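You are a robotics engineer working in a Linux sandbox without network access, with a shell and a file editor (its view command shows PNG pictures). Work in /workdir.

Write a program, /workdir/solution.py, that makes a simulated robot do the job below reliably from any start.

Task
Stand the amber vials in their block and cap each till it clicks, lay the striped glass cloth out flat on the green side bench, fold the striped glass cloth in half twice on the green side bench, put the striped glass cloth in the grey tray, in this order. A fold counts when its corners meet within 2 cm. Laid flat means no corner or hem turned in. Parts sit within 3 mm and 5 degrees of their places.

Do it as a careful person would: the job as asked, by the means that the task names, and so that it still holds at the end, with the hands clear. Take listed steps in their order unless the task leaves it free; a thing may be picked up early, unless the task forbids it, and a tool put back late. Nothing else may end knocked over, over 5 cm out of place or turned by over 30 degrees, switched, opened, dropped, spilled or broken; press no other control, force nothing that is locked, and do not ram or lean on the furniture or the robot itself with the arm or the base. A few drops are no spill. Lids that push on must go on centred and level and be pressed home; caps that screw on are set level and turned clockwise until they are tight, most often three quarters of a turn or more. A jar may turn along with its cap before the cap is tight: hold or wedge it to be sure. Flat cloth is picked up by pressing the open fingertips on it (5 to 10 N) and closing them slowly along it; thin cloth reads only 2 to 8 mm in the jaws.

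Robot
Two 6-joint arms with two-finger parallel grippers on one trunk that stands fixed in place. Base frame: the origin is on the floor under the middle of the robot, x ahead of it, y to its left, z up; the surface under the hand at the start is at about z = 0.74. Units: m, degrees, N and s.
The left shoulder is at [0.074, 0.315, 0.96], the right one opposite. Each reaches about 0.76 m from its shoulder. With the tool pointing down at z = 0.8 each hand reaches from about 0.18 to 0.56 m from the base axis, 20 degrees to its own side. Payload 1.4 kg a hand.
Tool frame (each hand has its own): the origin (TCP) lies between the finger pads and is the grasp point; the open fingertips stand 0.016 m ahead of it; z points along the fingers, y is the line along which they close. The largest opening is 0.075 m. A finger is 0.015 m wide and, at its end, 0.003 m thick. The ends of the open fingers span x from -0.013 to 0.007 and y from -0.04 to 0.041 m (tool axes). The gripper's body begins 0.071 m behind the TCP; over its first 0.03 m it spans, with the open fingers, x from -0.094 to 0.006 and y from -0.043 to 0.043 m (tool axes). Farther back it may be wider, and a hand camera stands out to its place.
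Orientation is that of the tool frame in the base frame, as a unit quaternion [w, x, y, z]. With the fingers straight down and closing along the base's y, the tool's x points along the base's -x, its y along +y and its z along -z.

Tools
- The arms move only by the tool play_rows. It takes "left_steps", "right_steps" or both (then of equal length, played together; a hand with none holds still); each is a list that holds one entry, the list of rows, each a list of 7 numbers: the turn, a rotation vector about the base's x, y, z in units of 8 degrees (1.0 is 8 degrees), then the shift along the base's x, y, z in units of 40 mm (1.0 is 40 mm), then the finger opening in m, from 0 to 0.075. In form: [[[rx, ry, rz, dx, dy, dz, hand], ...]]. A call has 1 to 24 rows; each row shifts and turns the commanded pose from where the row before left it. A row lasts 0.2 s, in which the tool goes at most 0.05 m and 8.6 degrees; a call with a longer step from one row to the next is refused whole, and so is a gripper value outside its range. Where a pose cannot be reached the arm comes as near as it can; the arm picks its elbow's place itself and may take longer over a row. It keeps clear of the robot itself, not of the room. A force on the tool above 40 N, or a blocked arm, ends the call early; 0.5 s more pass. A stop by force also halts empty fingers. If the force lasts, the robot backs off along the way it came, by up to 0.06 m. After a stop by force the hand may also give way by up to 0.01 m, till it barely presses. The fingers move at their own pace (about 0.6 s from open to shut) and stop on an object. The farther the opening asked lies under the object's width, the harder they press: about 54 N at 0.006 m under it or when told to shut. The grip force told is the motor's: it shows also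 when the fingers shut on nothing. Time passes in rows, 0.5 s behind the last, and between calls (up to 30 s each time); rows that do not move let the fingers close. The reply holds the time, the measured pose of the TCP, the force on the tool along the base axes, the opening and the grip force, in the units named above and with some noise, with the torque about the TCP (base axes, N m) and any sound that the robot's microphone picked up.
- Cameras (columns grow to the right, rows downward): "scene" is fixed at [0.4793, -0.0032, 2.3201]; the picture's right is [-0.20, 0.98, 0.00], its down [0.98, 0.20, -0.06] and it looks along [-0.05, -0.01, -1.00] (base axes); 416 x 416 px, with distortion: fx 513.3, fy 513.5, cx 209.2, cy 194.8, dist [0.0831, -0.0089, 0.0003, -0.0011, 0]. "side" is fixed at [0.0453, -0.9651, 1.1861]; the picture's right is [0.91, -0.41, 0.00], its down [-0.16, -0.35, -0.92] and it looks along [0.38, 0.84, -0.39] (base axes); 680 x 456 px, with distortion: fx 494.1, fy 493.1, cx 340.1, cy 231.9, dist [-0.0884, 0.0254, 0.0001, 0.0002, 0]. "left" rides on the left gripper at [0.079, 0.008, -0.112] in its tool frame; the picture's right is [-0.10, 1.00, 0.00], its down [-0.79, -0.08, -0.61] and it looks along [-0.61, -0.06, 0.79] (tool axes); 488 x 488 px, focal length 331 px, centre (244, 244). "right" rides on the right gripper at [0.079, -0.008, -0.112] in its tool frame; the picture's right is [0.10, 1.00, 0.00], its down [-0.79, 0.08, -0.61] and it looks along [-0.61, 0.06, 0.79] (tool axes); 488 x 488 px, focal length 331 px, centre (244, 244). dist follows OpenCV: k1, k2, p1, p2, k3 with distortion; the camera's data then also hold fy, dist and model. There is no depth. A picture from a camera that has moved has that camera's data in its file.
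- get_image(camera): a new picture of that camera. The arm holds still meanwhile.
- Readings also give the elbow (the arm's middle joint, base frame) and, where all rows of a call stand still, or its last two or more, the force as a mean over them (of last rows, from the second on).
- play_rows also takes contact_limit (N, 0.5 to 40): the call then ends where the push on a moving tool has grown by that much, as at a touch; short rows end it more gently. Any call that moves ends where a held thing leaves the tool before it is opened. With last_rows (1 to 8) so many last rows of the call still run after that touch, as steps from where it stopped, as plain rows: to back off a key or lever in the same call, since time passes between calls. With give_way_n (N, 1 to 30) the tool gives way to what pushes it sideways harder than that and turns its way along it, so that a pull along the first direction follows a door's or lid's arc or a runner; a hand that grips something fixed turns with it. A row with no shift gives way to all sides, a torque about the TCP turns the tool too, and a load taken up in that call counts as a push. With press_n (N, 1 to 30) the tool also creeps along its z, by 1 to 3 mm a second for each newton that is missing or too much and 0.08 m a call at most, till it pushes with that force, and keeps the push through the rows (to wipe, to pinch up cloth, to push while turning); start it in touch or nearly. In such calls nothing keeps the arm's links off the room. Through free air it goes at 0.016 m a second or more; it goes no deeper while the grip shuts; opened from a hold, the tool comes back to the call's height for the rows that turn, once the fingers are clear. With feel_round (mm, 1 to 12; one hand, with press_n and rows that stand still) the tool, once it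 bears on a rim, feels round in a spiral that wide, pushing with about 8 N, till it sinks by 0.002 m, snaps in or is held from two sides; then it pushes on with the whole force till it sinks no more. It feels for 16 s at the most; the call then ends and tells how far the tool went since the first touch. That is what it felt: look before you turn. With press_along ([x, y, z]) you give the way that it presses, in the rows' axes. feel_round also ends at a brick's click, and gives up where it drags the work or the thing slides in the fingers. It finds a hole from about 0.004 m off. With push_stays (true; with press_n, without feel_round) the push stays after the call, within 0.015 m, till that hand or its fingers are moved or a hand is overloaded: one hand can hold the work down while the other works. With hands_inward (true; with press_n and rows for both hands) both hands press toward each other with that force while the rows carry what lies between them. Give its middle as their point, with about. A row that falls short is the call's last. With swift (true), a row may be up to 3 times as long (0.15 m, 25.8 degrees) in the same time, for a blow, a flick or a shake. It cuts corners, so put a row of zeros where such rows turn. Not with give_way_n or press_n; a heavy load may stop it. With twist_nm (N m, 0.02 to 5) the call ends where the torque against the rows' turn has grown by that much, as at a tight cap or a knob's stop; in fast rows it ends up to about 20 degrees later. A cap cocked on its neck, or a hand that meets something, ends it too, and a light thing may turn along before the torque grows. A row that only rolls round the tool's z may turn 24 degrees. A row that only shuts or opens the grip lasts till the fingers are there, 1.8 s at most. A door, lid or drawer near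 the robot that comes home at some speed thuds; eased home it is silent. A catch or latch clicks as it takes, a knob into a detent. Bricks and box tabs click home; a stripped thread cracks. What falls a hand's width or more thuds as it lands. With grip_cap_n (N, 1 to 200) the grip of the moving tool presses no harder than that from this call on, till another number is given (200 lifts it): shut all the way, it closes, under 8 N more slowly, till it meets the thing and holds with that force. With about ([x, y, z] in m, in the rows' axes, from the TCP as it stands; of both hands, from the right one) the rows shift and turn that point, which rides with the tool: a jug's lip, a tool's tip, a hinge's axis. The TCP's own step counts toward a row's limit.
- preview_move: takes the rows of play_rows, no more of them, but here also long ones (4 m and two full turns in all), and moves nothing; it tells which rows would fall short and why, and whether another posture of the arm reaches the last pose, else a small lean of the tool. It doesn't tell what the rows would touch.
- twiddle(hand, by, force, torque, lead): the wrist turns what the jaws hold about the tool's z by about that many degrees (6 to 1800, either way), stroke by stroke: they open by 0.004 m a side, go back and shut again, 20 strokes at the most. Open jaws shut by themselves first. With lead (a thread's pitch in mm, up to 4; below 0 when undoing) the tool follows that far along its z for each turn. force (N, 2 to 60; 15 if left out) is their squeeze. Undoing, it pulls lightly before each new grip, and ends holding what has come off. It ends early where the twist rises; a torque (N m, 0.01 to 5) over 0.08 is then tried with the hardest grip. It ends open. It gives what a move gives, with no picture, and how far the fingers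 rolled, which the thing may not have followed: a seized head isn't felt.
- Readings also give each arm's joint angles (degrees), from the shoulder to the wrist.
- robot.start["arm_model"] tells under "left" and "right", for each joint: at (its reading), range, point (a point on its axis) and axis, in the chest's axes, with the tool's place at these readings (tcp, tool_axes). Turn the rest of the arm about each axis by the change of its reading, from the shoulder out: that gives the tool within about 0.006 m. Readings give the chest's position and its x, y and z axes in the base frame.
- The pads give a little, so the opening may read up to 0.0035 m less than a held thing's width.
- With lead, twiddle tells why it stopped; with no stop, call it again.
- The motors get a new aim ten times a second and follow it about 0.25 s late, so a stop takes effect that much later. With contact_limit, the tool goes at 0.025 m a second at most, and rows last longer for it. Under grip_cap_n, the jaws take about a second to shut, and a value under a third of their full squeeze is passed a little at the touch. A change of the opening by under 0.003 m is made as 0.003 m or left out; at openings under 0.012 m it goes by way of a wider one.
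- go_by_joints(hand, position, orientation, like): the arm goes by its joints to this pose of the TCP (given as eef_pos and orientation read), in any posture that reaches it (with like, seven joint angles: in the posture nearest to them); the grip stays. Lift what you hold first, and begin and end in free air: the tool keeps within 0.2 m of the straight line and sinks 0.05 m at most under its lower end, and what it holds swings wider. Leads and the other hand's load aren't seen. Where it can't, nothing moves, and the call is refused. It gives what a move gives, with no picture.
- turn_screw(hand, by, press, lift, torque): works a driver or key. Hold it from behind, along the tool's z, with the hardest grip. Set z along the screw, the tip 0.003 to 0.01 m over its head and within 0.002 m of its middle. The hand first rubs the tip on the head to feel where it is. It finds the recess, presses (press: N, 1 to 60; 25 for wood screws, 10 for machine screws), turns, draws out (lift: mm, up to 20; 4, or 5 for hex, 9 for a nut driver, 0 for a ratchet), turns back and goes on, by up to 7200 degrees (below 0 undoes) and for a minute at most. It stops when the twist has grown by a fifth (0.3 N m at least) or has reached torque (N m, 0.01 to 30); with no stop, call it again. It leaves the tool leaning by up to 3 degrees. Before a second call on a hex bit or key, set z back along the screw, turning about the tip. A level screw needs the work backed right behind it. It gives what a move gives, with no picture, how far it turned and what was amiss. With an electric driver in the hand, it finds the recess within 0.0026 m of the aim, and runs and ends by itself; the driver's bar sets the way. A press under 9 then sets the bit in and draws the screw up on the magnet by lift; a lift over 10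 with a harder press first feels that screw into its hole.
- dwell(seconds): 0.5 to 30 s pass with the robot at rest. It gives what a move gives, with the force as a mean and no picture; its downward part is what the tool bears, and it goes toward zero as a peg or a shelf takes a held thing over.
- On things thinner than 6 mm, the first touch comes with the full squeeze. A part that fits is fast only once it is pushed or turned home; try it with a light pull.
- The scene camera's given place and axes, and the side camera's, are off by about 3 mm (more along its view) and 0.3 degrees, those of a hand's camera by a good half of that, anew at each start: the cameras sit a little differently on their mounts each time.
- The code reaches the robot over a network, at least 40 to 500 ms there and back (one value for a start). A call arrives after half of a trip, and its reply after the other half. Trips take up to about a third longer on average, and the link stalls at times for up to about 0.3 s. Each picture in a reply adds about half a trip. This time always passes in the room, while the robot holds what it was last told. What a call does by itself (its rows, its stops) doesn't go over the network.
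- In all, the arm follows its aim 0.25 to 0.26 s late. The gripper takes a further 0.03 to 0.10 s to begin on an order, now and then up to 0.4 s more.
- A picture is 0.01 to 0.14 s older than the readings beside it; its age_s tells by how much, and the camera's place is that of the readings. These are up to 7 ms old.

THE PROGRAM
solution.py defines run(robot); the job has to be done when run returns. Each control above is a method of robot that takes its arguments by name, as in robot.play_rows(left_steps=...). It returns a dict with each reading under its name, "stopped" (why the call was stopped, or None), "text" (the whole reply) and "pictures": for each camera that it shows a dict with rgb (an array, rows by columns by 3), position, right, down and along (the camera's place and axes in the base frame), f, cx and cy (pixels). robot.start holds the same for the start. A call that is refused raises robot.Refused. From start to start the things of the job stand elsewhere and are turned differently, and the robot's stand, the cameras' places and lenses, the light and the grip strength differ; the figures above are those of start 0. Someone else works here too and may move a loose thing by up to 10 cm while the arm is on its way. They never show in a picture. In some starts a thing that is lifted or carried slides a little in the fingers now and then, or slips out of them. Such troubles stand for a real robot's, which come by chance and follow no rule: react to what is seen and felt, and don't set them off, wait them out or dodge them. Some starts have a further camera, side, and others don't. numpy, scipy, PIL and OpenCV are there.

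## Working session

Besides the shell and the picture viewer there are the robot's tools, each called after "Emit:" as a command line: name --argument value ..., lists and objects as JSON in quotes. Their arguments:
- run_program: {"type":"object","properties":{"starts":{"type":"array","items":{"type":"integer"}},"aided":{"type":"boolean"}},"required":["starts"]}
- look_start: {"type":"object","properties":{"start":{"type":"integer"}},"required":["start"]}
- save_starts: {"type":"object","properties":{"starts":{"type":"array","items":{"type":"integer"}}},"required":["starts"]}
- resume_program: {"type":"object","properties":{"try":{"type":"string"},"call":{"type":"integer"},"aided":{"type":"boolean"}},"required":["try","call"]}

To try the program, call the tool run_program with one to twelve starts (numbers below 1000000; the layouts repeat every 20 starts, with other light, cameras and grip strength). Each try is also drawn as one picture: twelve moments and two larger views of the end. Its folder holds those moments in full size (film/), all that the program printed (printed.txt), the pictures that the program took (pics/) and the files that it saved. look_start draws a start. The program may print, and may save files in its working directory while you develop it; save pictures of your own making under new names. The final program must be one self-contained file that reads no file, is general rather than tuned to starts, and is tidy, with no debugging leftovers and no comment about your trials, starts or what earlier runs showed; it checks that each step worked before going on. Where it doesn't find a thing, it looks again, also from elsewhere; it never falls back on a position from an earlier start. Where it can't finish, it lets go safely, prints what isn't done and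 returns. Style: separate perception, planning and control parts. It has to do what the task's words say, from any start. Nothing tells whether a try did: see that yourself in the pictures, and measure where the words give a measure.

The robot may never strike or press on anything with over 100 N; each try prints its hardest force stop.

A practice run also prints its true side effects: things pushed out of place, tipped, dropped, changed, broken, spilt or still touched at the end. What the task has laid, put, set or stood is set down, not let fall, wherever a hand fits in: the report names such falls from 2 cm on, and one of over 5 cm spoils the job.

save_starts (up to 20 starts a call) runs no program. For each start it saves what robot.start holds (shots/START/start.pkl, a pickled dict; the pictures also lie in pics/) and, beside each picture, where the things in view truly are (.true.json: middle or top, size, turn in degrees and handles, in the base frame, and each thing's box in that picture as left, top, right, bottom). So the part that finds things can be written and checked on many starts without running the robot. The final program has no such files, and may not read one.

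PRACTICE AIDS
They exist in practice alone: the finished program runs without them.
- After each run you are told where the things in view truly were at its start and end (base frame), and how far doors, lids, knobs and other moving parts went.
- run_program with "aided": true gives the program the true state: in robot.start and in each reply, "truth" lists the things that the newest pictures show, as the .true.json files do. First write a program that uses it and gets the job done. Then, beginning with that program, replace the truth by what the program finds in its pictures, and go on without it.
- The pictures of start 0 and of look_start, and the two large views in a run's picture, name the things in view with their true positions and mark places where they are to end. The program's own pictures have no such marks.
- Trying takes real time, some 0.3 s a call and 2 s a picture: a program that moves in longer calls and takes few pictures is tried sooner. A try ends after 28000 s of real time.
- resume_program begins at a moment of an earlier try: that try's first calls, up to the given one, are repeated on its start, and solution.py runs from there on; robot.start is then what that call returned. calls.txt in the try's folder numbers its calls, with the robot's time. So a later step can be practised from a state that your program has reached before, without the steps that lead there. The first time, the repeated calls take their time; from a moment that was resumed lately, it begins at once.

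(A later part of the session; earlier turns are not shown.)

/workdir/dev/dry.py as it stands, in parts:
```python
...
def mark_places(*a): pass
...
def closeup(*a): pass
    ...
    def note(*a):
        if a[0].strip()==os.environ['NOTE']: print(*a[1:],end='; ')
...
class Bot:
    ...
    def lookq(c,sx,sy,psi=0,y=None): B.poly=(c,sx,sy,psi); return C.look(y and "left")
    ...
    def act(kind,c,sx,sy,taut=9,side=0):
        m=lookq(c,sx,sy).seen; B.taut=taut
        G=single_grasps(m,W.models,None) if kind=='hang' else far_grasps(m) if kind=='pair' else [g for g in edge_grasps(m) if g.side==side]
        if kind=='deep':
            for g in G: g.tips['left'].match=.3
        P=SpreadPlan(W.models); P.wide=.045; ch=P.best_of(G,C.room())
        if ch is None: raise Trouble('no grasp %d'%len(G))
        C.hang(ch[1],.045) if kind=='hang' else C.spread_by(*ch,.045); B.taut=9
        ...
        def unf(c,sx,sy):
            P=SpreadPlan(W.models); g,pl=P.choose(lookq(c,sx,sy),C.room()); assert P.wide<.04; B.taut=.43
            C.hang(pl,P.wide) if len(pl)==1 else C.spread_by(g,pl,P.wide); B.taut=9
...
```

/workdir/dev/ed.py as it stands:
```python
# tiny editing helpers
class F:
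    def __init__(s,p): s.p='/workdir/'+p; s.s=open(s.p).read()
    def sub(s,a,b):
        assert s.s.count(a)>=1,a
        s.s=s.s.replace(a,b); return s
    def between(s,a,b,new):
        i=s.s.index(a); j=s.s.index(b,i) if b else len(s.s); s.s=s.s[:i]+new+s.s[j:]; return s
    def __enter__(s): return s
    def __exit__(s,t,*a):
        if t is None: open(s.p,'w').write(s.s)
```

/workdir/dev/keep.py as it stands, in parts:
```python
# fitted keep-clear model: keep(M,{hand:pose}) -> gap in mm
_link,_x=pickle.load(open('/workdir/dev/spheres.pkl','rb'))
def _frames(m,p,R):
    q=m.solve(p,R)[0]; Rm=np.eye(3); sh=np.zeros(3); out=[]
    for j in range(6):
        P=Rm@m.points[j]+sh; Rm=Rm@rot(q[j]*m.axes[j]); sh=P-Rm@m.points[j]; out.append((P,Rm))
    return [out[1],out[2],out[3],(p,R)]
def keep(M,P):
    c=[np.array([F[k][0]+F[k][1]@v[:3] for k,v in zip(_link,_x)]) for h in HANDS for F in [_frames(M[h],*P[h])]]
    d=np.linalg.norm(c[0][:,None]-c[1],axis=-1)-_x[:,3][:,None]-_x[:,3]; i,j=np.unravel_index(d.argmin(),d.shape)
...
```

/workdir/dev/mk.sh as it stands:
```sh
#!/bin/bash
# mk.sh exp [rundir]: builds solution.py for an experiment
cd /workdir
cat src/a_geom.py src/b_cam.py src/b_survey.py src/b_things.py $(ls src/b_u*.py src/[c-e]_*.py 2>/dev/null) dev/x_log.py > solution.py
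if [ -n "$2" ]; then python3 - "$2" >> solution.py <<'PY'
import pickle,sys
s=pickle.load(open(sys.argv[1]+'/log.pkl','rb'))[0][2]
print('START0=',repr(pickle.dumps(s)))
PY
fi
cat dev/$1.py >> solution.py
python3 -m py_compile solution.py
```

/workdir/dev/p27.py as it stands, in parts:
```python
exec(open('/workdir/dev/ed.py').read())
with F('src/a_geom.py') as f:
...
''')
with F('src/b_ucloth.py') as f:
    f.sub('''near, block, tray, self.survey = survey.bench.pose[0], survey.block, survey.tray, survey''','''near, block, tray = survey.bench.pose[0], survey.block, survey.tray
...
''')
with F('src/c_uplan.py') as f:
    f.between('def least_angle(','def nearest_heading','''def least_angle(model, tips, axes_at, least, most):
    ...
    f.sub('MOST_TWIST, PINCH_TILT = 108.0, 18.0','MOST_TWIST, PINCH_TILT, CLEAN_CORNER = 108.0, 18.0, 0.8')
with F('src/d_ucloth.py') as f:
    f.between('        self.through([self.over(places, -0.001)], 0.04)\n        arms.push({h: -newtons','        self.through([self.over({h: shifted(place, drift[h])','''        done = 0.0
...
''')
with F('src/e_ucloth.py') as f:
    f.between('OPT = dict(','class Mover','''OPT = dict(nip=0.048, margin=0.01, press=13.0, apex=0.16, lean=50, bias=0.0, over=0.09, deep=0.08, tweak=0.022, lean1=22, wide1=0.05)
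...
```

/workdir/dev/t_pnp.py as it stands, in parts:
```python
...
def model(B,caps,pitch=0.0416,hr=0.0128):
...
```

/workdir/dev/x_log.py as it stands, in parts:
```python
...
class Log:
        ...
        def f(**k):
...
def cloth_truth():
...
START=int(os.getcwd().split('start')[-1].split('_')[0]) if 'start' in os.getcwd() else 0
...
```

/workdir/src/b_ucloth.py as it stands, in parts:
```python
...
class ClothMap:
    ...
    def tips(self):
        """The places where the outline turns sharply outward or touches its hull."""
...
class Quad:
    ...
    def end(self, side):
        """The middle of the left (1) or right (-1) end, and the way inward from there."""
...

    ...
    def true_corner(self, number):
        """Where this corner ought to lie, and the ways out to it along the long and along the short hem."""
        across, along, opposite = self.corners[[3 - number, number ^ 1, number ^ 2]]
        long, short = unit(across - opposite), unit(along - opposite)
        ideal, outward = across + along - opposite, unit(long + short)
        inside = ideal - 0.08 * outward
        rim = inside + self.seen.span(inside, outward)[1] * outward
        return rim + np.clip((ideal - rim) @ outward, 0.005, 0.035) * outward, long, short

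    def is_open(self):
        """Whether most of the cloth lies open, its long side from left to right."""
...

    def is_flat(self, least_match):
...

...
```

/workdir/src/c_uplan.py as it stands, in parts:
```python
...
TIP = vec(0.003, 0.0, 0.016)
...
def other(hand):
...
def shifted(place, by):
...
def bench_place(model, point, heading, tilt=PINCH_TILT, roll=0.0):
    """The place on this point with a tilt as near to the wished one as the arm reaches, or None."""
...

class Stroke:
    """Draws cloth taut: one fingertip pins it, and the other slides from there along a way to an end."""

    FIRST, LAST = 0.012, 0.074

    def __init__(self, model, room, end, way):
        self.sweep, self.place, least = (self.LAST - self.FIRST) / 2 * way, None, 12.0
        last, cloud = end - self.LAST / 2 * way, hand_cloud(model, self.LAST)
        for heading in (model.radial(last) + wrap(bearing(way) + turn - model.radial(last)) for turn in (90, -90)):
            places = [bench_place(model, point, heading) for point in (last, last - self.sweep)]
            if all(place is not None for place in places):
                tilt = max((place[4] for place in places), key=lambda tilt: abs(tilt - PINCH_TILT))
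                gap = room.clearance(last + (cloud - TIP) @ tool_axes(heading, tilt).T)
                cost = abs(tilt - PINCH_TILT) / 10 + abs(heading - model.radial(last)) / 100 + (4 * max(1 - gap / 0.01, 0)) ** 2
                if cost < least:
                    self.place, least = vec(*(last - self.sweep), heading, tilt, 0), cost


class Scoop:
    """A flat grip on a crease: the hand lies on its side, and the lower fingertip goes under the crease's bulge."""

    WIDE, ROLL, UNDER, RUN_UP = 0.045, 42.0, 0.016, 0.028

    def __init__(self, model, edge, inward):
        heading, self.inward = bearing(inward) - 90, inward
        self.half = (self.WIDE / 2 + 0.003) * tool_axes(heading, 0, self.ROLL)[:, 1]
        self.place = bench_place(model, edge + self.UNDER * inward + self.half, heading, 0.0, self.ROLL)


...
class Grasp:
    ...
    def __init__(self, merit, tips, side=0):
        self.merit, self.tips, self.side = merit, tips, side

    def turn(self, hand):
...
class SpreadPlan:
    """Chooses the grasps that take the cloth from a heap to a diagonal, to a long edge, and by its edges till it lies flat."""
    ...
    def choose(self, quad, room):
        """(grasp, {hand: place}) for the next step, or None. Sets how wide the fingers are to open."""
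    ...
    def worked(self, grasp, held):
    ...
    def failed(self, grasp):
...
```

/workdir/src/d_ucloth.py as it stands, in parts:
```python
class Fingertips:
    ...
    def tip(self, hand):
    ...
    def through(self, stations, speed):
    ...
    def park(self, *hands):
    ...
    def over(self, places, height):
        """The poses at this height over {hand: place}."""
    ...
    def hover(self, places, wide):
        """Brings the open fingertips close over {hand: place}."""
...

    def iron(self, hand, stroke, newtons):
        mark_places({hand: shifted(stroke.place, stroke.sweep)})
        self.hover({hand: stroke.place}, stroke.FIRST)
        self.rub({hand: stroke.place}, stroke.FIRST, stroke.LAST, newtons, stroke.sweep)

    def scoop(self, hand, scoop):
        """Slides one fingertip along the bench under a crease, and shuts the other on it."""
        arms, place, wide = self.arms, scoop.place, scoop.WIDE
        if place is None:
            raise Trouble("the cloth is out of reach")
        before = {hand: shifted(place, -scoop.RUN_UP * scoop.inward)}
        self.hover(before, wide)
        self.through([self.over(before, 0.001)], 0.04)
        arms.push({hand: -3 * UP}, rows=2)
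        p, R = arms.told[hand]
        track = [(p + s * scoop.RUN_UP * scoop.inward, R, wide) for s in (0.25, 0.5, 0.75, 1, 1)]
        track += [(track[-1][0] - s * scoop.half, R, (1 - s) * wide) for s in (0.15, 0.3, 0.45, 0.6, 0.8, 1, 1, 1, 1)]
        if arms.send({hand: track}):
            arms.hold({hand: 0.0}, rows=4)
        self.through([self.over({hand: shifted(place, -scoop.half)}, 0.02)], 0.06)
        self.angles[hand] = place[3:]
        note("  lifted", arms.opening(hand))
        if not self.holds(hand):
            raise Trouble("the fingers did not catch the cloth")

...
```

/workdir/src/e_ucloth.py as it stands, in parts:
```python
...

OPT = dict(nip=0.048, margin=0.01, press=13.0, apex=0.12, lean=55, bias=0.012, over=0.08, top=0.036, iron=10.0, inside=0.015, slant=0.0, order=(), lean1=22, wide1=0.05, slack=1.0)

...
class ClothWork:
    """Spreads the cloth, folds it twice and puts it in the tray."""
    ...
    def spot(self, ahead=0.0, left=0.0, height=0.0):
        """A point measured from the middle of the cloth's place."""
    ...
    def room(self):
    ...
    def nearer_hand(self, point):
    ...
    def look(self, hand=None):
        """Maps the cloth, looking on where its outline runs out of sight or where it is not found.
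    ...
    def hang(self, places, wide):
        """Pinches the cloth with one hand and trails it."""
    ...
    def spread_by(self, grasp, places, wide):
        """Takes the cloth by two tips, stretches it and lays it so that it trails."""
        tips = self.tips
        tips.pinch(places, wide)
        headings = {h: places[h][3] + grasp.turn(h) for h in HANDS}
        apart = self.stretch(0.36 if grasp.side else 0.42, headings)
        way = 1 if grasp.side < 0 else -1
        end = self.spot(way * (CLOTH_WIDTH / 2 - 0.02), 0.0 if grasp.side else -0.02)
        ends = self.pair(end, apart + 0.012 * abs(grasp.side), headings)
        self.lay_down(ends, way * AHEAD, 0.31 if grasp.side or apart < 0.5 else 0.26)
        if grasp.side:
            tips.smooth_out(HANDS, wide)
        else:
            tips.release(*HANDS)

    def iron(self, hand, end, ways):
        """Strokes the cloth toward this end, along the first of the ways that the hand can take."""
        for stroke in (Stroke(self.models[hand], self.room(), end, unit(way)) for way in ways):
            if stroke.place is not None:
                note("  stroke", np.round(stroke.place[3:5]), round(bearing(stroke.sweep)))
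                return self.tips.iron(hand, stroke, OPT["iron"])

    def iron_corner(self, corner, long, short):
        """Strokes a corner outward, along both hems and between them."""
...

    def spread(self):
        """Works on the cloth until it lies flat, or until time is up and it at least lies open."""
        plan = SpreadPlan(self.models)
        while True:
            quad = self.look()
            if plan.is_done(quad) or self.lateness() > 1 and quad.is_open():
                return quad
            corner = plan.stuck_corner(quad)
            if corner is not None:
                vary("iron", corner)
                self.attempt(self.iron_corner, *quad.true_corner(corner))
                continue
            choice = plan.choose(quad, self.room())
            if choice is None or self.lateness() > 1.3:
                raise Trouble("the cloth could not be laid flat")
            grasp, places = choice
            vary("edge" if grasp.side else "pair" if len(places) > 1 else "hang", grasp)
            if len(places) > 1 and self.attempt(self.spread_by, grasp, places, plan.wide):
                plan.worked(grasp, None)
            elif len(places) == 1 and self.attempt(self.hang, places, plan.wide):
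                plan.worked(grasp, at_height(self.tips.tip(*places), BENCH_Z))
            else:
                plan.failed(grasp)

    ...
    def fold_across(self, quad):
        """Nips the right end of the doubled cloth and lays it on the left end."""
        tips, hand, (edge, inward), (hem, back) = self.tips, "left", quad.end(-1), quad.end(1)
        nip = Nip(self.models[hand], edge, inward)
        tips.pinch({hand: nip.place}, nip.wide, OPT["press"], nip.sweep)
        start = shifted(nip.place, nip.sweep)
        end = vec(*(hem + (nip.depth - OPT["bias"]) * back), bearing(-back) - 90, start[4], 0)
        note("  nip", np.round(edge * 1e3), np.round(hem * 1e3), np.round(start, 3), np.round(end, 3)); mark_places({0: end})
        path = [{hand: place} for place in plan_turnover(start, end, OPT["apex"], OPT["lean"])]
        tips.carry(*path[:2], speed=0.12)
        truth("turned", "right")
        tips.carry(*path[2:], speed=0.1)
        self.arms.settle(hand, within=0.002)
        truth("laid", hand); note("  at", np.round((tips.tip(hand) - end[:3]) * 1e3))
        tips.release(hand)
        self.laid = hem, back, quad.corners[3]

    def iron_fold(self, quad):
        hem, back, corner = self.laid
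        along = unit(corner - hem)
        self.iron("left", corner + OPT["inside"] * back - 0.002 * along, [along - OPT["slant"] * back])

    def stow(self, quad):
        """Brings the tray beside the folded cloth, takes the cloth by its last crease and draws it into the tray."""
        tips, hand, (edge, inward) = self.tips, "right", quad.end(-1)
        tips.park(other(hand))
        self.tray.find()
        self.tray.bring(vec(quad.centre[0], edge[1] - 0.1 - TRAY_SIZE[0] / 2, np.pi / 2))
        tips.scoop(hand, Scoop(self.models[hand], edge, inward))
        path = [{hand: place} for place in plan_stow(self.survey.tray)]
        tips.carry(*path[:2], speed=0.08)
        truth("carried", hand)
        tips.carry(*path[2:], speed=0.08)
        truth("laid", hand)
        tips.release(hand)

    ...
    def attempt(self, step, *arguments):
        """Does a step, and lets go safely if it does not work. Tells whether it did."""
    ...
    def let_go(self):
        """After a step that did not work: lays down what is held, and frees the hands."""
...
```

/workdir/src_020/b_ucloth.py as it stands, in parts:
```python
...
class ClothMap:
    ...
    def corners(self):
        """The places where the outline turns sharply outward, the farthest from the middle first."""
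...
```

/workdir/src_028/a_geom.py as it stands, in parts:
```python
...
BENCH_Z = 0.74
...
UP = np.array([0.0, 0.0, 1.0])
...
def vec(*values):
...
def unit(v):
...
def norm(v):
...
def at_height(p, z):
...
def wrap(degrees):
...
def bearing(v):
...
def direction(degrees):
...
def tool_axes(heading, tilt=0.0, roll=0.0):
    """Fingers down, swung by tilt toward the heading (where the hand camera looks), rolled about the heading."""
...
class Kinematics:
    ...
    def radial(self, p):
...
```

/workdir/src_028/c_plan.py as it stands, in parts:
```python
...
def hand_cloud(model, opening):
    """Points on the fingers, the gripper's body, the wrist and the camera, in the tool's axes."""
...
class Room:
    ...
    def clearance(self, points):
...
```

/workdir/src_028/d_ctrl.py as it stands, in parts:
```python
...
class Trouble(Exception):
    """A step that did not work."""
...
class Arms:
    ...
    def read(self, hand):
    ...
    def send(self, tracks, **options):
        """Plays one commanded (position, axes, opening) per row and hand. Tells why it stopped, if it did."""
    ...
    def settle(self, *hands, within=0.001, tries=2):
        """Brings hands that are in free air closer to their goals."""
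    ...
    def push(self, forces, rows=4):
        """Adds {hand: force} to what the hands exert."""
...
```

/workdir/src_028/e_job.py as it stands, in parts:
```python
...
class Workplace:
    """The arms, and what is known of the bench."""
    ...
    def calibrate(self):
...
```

View /workdir/dev/m0.png

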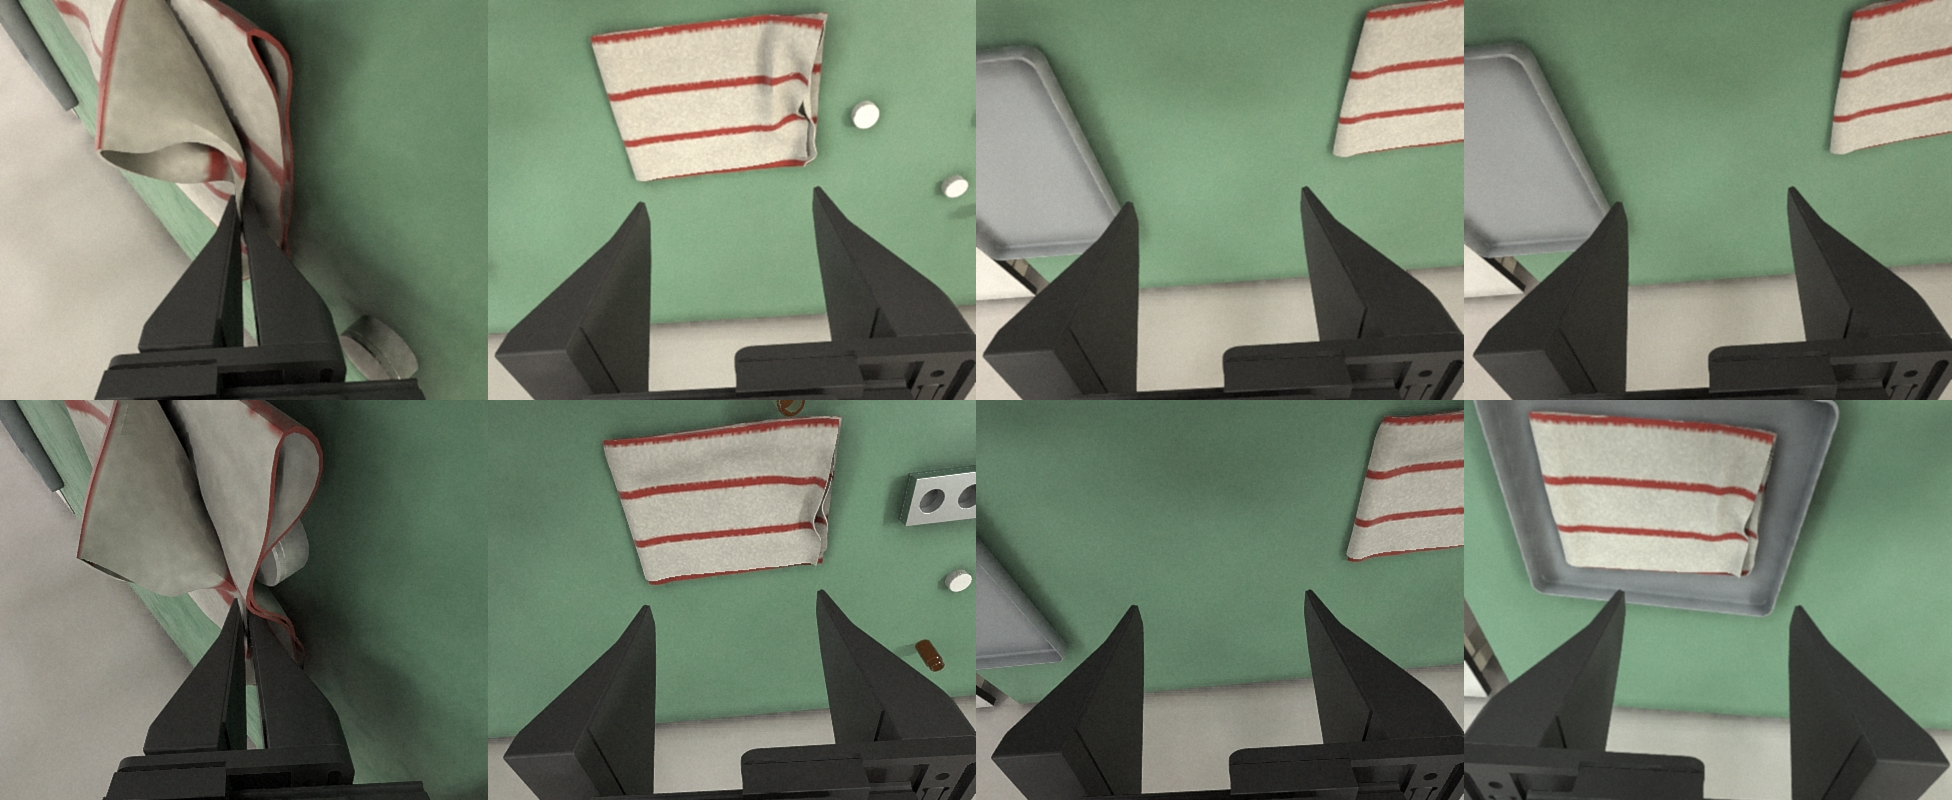

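```bash
cd /workdir; cp -r src src_029; cat > /tmp/e.py <<'E'
exec(open('/workdir/dev/ed.py').read())
with F('src/c_uplan.py') as f:
    f.between('class Stroke:','class Scoop:','''class Stroke:
    """Smooths a corner: one fingertip skims outward over it and comes down near its end, the other follows."""

    RUN_UP = 0.04

    def __init__(self, model, room, end, way):
        self.way, self.place, least, self.wide = way, None, 12.0, OPT["span"]
        last, cloud = end - (self.wide / 2 + 0.0015) * way, hand_cloud(model, self.wide)
        for heading in (model.radial(last) + wrap(bearing(way) + turn - model.radial(last)) for turn in (90, -90)):
            places = [bench_place(model, point, heading, 8.0) for point in (last, last - self.RUN_UP * way)]
            if all(place is not None for place in places):
                tilt = max((place[4] for place in places), key=lambda tilt: abs(tilt - 8.0))
                gap = room.clearance(last + (cloud - TIP) @ tool_axes(heading, tilt).T)
                cost = abs(tilt - 8.0) / 10 + abs(heading - model.radial(last)) / 100 + (4 * max(1 - gap / 0.01, 0)) ** 2
                if cost < least:
                    self.place, least = vec(*last, heading, tilt, 0), cost


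''')
    f.sub('''        self.merit, self.tips, self.side = merit, tips, side
''','''        self.merit, self.tips, self.side, self.turn_over = merit, tips, side, False
''')
with F('src/d_ucloth.py') as f:
    f.between('    def iron(self','    def scoop(','''    def stroke(self, hand, stroke, height, newtons, rows=3, closure=0.0):
        """Skims outward at this height and presses the fingertips down at the end."""
        arms, place = self.arms, {hand: stroke.place}
        before = {hand: shifted(stroke.place, -stroke.RUN_UP * stroke.way)}
        mark_places(place)
        self.hover(before, stroke.wide)
        self.through([self.over(before, height)], 0.04)
        arms.settle(hand, within=0.0015)
        low = self.tip(hand)[2]
        self.through([self.over(place, height)], 0.04)
        high = self.tip(hand)[2]
        self.through([self.over(place, 0.0)], 0.04)
        arms.push({hand: -newtons * UP}, rows=2)
        note("  skim %.1f %.1f" % (1e3 * (low - BENCH_Z), 1e3 * (high - BENCH_Z)), np.round((self.tip(hand) - stroke.place[:3]) * 1e3), np.round(stroke.place[3:5]))
        openings = [stroke.wide - share * closure for share in (0.5, *[1] * rows, 0.5, 0, 0)]
        arms.send({hand: [(*arms.told[hand], opening) for opening in openings]})
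        self.through([self.over(place, 0.02)], 0.06)

''')
with F('src/e_ucloth.py') as f:
    f.sub('iron=10.0, inside=0.015, slant=0.0, order=(),','span=0.03, skim=0.005, inside=0.01, iron=10.0,')
    f.sub('''        way = 1 if grasp.side < 0 else -1
''','''        way = 1 if (grasp.side < 0) != grasp.turn_over else -1
''')
    f.sub('''        if grasp.side:
            tips.smooth_out''','''        if grasp.side and not grasp.turn_over:
            tips.smooth_out''')
    f.between('    def iron(self, hand, end, ways)','    def spread(self)','''    def smooth_corner(self, hand, corner, outward, *how):
        """Strokes a corner outward, as nearly along its diagonal as the hand can."""
        self.tips.park(other(hand))
        for turn in (0, 12, -12, 25, -25):
            stroke = Stroke(self.models[hand], self.room(), corner - OPT["inside"] * outward, direction(bearing(outward) + turn))
            if stroke.place is not None:
                return self.tips.stroke(hand, stroke, *how)
        raise Trouble("the corner is out of reach")

''')
    f.between('    def iron_fold(self','    def stow(','''    def iron_fold(self, quad):
        self.smooth_corner("left", quad.corners[3], unit(quad.ahead + quad.left), 0.011, OPT["iron"], 15)

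''')
    f.sub('''        self.laid = hem, back, quad.corners[3]
''','')
with F('src/b_ucloth.py') as f:
    f.sub('''rim + np.clip((ideal - rim) @ outward, 0.005, 0.035) * outward, long, short''','''(self.corners[number] if self.matches[number] > 0.7 else rim + np.clip((ideal - rim) @ outward, 0.008, 0.025) * outward), outward''')
    f.sub('''and the ways out to it along the long and along the short hem.''','''and the way out to it.''')
E
python3 /tmp/e.py
cat > dev/e30.py <<'E'
import traceback
RNG=np.random.default_rng(START)
class Late(Exception): pass
def now(): return [l[2]['t'] for l in _R[0].log if l[2].get('t') is not None][-1]
LIMIT=[1700]
KEYS=dict(fold_across=dict(apex=[.12],bias=[.016]),stow={},iron_fold=dict(iron=[8,20]),fold_lengthwise={})
NAMES=dict(fold_lengthwise='FOLD 1',fold_across='FOLD 2',stow='STOW',iron_fold='AGAIN')
def vary(tag,g):
    if tag in KEYS:
        OPT.update({k:float(RNG.choice(v)) for k,v in KEYS[tag].items()}); note(NAMES[tag],{k:OPT[k] for k in KEYS[tag]},g if g is not None else ''); return
    note('V',tag,dict(side=int(g.side),merit=round(float(g.merit),1),m=[round(float(t.match),2) for t in g.tips.values()],flip=g.turn_over))
def tell_quad(q): note('Q %.2f'%q.seen.area,np.round(q.sides*1e3),np.round(q.matches,2),'%.0f %.0f'%(q.bulge*1e3,q.dent*1e3),'flat' if q.is_flat(.8) else '')
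def spread(self):
    plan=SpreadPlan(self.models); fresh=True; series=0; under={}; flips=0
    while True:
        quad=self.look(); T=cloth_truth()[0]
        if now()>LIMIT[0]: raise Late()
        ids=[int(np.argmin(np.linalg.norm(T[:,:2]-c[:2],axis=1))) for c in quad.corners] if T is not None else [0,1,2,3]
        good=quad.is_open() and np.sort(quad.matches)[2]>.55
        if good and fresh and T is not None:
            fresh=False; did=False
            for k in range(4):
                z=T[ids[k],2]-.741; far=norm((T[ids[k]]-quad.corners[k])[:2])
                if z>.0055 and far<.06 and (series<4 or quad.matches[k]<.7):
                    corner,out=quad.true_corner(k); hand=self.nearer_hand(corner); self.tips.park(other(hand)); did=True
                    OPT.update(span=float(RNG.choice([.026,.036])),skim=float(RNG.choice([.004,.007]))); series+=1
                    steps=[(5,2,0),(20,20,0),(7,4,.007),(7,4,.016)] if RNG.random()<.5 else [(5,2,0),(7,4,.012),(20,20,0)]
                    note('SERIES',k,ids[k],'m%.2f'%quad.matches[k],OPT['span'],OPT['skim'],np.round(corner*1e3)); closeup(self,hand,corner,'before')
                    for st in steps:
                        note('STEP',st)
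                        if not self.attempt(self.smooth_corner,hand,corner,out,OPT['skim'],*st): break
                        closeup(self,hand,corner,'%d/%d/%d'%(st[0],st[1],st[2]*1e3))
                        if cloth_truth()[0][ids[k],2]<.744: break
            if did: continue
        if quad.is_flat(.7) and now()<LIMIT[0]-60: return quad
        choice=plan.choose(quad,self.room())
        if choice is None: raise Trouble('no choice')
        grasp,places=choice
        if good and grasp.side and T is not None:
            free=[2,3] if grasp.side>0 else [0,1]
            bad=[ids[k] for k in range(4) if quad.matches[k]<.6 and T[ids[k],2]<.7465 and under.get(ids[k],0)>=1]
            if bad and flips<2: grasp.turn_over=True; flips+=1; under={}
            else:
                for k in range(4): under[ids[k]]=(under.get(ids[k],0)+(k in free)) if quad.matches[k]<.6 or k in free else 0
        vary("edge" if grasp.side else "pair" if len(places)>1 else "hang",grasp); fresh=True
        if len(places)>1 and self.attempt(self.spread_by,grasp,places,plan.wide): plan.worked(grasp,None)
        elif len(places)==1 and self.attempt(self.hang,places,plan.wide): plan.worked(grasp,at_height(self.tips.tip(*places),BENCH_Z))
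        else: plan.failed(grasp)
ClothWork.spread=spread
def go(R):
    W=Workplace(R); W.calibrate()
    C=ClothWork(W); C.block.home=W.survey.block.pose; C.TIME_ALLOWED=1e5; OPT['slack']=4.0; LIMIT[0]=now()+620; crashes=0
    try:
        while now()<LIMIT[0]-260:
            note('CYCLE',now())
            try: C.attempt(C.work_through)
            except Late: raise
            except Exception:
                note('CRASH',traceback.format_exc()); crashes+=1
                if crashes>3: break
                C.let_go()
            note('DONE',[int(v) for v in C.done.values()])
    except Late: pass
E
dev/mk.sh e30; cat dev/dry.py
```

```text
# kinematic dry run of the cloth primitives with a painted cloth
exec(open('/workdir/dev/rp.py').read())
import json,traceback
def truth(*a): pass
def show(*a): pass
def mark_places(*a): pass
exec(open('/workdir/dev/keep.py').read())
def gap(P,o): return keep(M,P)
def vary(*a): pass
def closed(*a): pass
def closeup(*a): pass
if os.environ.get('NOTE'):
    def note(*a):
        if a[0].strip()==os.environ['NOTE']: print(*a[1:],end='; ')
CAL=pickle.load(open('/workdir/runs/016_start4/cal.pkl','rb'))
class Bot:
    class Refused(Exception): pass
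    def __init__(s):
        s.start=CAL['start']; s.r=dict(s.start); s.r['t']=0; s.M={h:ArmModel(s.start,h) for h in HANDS}; s.poly=None; s.W=None; s.bad=[]; s.taut=.55; globals()['M']=s.M; s.gap=(999,''); s.trunk=(999,''); s.lean=0
    def play_rows(s,**k):
        r=s.r=dict(s.r,stopped=None,text=''); tr={}
        for h in HANDS:
            if h+'_steps' not in k: continue
            tr[h]=[]
            w,x,y,z=r[h+'_orientation']; Rm=Rotation.from_quat([x,y,z,w]).as_matrix(); p=np.array(r[h+'_eef_pos'])
            for row in k[h+'_steps'][0]:
                p=p+np.array(row[3:6])*.04; Rm=rot(np.radians(np.array(row[:3])*8))@Rm
                tr[h].append((p,Rm))
                if s.M[h].solve(p,Rm)[1]<-.3: s.bad.append((h,np.round(p,2).tolist(),round(s.M[h].solve(p,Rm)[1],1)))
            x,y,z,w=Rotation.from_matrix(Rm).as_quat(); r[h+'_orientation']=[w,x,y,z]; r[h+'_eef_pos']=p; r[h+'_opening']=max(row[6],.004)
        n=len(next(iter(tr.values())))
        for i in list(range(0,n,2))+[n-1]:
            P={h:tr[h][i] if h in tr else (np.array(r[h+'_eef_pos']),Rotation.from_quat(np.roll(r[h+'_orientation'],-1)).as_matrix()) for h in HANDS}
            g=gap(P,max(r['left_opening'],r['right_opening'])); who='@'+'/'.join('%s%d'%(f.name[:4],f.lineno) for f in traceback.extract_stack() if 'e_ucloth' in f.filename)[-16:]+':%d/%d'%(i,n)
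            s.gap=min(s.gap,(g[0],g[1]+who))
            for p,Rm in P.values():
                b=p-.245*Rm[:,2]; s.trunk=min(s.trunk,(int(1e3*np.hypot(b[0],max(abs(b[1])-.08,0))),who)); s.lean=max(s.lean,int(np.degrees(np.arccos(-Rm[2,2]))))
        r['t']+=.2*len(next(v for n,v in k.items() if 'steps' in n)[0])+.8
        return r
    def go_by_joints(s,**k): return s.r
    def get_image(s,camera):
        A=s.W.arms; m=A.model[camera]; p,Rm=A.read(camera); ax=Rm@m.seat[1]
        pic=dict(rgb=np.full((488,488,3),(110,150,118),np.uint8),position=p+Rm@m.seat[0],right=ax[:,0],down=ax[:,1],along=ax[:,2],f=331,cx=244,cy=244)
        v=HandView(pic,m,.075); (c,sx,sy,psi)=s.poly
        P=v.on_plane(np.stack(np.meshgrid(np.arange(488),np.arange(488)),-1),.742)-c; P=P@rot([0,0,np.radians(psi)]); ins=(abs(P[...,0])<sx/2)&(abs(P[...,1])<sy/2)
        pic['rgb'][ins]=(200,190,180); pic['rgb'][ins&((P[...,0]+sx/2)%.056<.009)]=(160,50,45)
        return dict(s.r,pictures={camera:pic})
def setup(k):
    T=json.load(open(glob.glob('/workdir/shots/%d/**/*scene*.true.json'%k,recursive=True)[0])); T=T if isinstance(T,list) else T.get('things',T)
    g=lambda n:[t for t in T if n in t['name']][-1]; c=lambda t:np.array(t.get('centre',t.get('top')))
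    B=Bot(); W=B.W=Workplace(B); S=W.survey=Survey(W.models); b,t=g('block'),g('tray')
    turn=lambda t:np.radians(([v for n,v in t.items() if 'turn' in n or 'yaw' in n][0]+90+90)%180-90)
    S.bench.put((c(b)[0]-.2,0,0)); S.block.put((*c(b)[:2],turn(b))); S.tray.put((*c(t)[:2],turn(t))); S.ends=(c(b)[1]-1.06,c(b)[1]+.32)
    Mover.find=lambda s:None
    return B,W,ClothWork(W)
def attempt(B,name,f):
    B.bad=[]; t=B.r['t']; B.gap=(999,''); B.trunk=(999,''); B.lean=0
    try: f(); res=''
    except Trouble as e: res='TROUBLE %s'%e
    except Exception: res=traceback.format_exc()[-600:]
    return ' %s %ds g%d%s t%d%s l%d %s%s'%(name,B.r['t']-t,*(B.gap if B.gap[0]<12 else (B.gap[0],'')),*(B.trunk if B.trunk[0]<195 else (B.trunk[0],'')),B.lean,res,B.bad[:1] or '')
def tell_quad(q): pass
def vial_gap(B,W):
    return 0
if __name__=='__main__':
  for k in [int(a) for a in sys.argv[1:]]:
    B,W,C=setup(k); out=[]
    def lookq(c,sx,sy,psi=0,y=None): B.poly=(c,sx,sy,psi); return C.look(y and "left")
    ap=C.tips.apart; C.tips.apart=lambda:min(ap(),B.taut)
    def act(kind,c,sx,sy,taut=9,side=0):
        m=lookq(c,sx,sy).seen; B.taut=taut
        G=single_grasps(m,W.models,None) if kind=='hang' else far_grasps(m) if kind=='pair' else [g for g in edge_grasps(m) if g.side==side]
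        if kind=='deep':
            for g in G: g.tips['left'].match=.3
        P=SpreadPlan(W.models); P.wide=.045; ch=P.best_of(G,C.room())
        if ch is None: raise Trouble('no grasp %d'%len(G))
        C.hang(ch[1],.045) if kind=='hang' else C.spread_by(*ch,.045); B.taut=9
    out.append(attempt(B,'room',C.make_room))
    if not os.environ.get('FOLDS'):
        out.append(attempt(B,'hang',lambda:act('hang',C.spot(),.18,.4)))
        out.append(attempt(B,'diag',lambda:act('pair',C.spot(),.336,.474,.55)))
        for n in (1,-1): out.append(attempt(B,'edge%d'%n,lambda:act('edge',C.spot(),.336,.474,.43,n)))
        def unf(c,sx,sy):
            P=SpreadPlan(W.models); g,pl=P.choose(lookq(c,sx,sy),C.room()); assert P.wide<.04; B.taut=.43
            C.hang(pl,P.wide) if len(pl)==1 else C.spread_by(g,pl,P.wide); B.taut=9
        out.append(attempt(B,'unf1',lambda:unf(C.crease+(.07,0,0),.168,.474))); out.append(attempt(B,'unf2',lambda:unf(C.crease+(.07,.118,0),.174,.237)))
        q=lookq(C.spot(),.336,.474)
        OPT['order']=['hem','short','diag','long']
        for n in range(4): out.append(attempt(B,'tw%d'%n,lambda:C.iron_corner(*q.true_corner(n))))
    out.append(attempt(B,'f1',lambda:C.fold_lengthwise(lookq(C.spot(),.336,.474))))
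    mid=C.crease+(.07,0,0)
    out.append(attempt(B,'f2',lambda:C.fold_across(lookq(mid,.168,.474,0,.1))))
    out.append(attempt(B,'if',lambda:C.iron_fold(None)))
    out.append(attempt(B,'stow',lambda:C.stow(lookq(mid+(0,.118,0),.174,.237,0,.1))))
    out.append(attempt(B,'lookt',lambda:C.look('right')))
    if k%2: out.append(attempt(B,'room2',C.make_room))
    out.append(attempt(B,'back',lambda:(C.put_back(C.tray),C.put_back(C.block))))
    print(k,'edge %.2f mid %.2f'%(C.edge,C.centre[1]),'|'.join(out),flush=True)
```

```bash
cd /workdir; python3 - <<'E'
exec(open('/workdir/dev/ed.py').read())
with F('dev/dry.py') as f:
    f.sub('''        OPT['order']=['hem','short','diag','long']
        for n in range(4): out.append(attempt(B,'tw%d'%n,lambda:C.iron_corner(*q.true_corner(n))))''','''        for n in range(4): out.append(attempt(B,'tw%d'%n,lambda:C.smooth_corner(C.nearer_hand(q.corners[n]),*q.true_corner(n),.005,5,3,.01)))''')
    f.sub("C.iron_fold(None)","C.iron_fold(lookq(mid+(0,.118,0),.174,.237,0,.1))")
    f.sub("        C.hang(ch[1],.045) if kind","        ch[0].turn_over=FLIP[0]\n        C.hang(ch[1],.045) if kind")
    f.sub("        def unf(","        FLIP[0]=True\n        for n in (1,-1): out.append(attempt(B,'flip%d'%n,lambda:act('edge',C.spot(),.336,.474,.43,n)))\n        FLIP[0]=False\n        def unf(")
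    f.sub("def tell_quad(q): pass","FLIP=[False]\ndef tell_quad(q): pass")
E
NOTE='skim' timeout 500 python3 dev/dry.py 18 10 2>&1 | cut -c1-1500
```

```text
18 edge 0.29 mid 0.02  room 33s g352 t258 l20 | hang 40s g146 t231 l80 | diag 40s g210 t310 l55 | edge1 42s g186 t310 l69 | edge-1 42s g185 t218 l32 | flip1 36s g187 t216 l32 | flip-1 36s g185 t307 l69 | unf1 47s g193 t218 l37 | unf2 44s g147 t230 l80 | tw0 15s g269 t337 l16 | tw1 15s g412 t325 l8 | tw2 15s g422 t327 l29 | tw3 17s g466 t405 l29 | f1 33s g218 t263 l33 | f2 34s g191 t211 l58 | if 26s g192 t210 l57 | stow 55s g192 t210 l42 | lookt 14s g360 t281 l24 | back 34s g380 t294 l21 
10 edge 0.19 mid 0.08  room 21s g352 t258 l36 | hang 39s g64 t198 l88 | diag 40s g213 t225 l53 | edge1 44s g175 t226 l68 | edge-1 43s g204 t202 l25 | flip1 37s g173 t200 l28 | flip-1 37s g204 t224 l66 | unf1 40s g187 t202 l31 | unf2 39s g186 t177@5/trai187/lay170:4/5 l69 | tw0 15s g265 t324 l15 | tw1 15s g363 t274 l8 | tw2 15s g388 t275 l21 | tw3 17s g437 t395 l22 | f1 33s g214 t226 l30 | f2 33s g175 t188@look147/view133:6/7 l56 | if 26s g176 t188@iron303/smoo240:0/1 l56 | stow 54s g175 t187@look159/view133:0/10 l42 | lookt 14s g351 t259 l24 | back 36s g334 t257 l35 
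```

```bash
cd /workdir; dev/mk.sh e30
```

```text
(no output)
```

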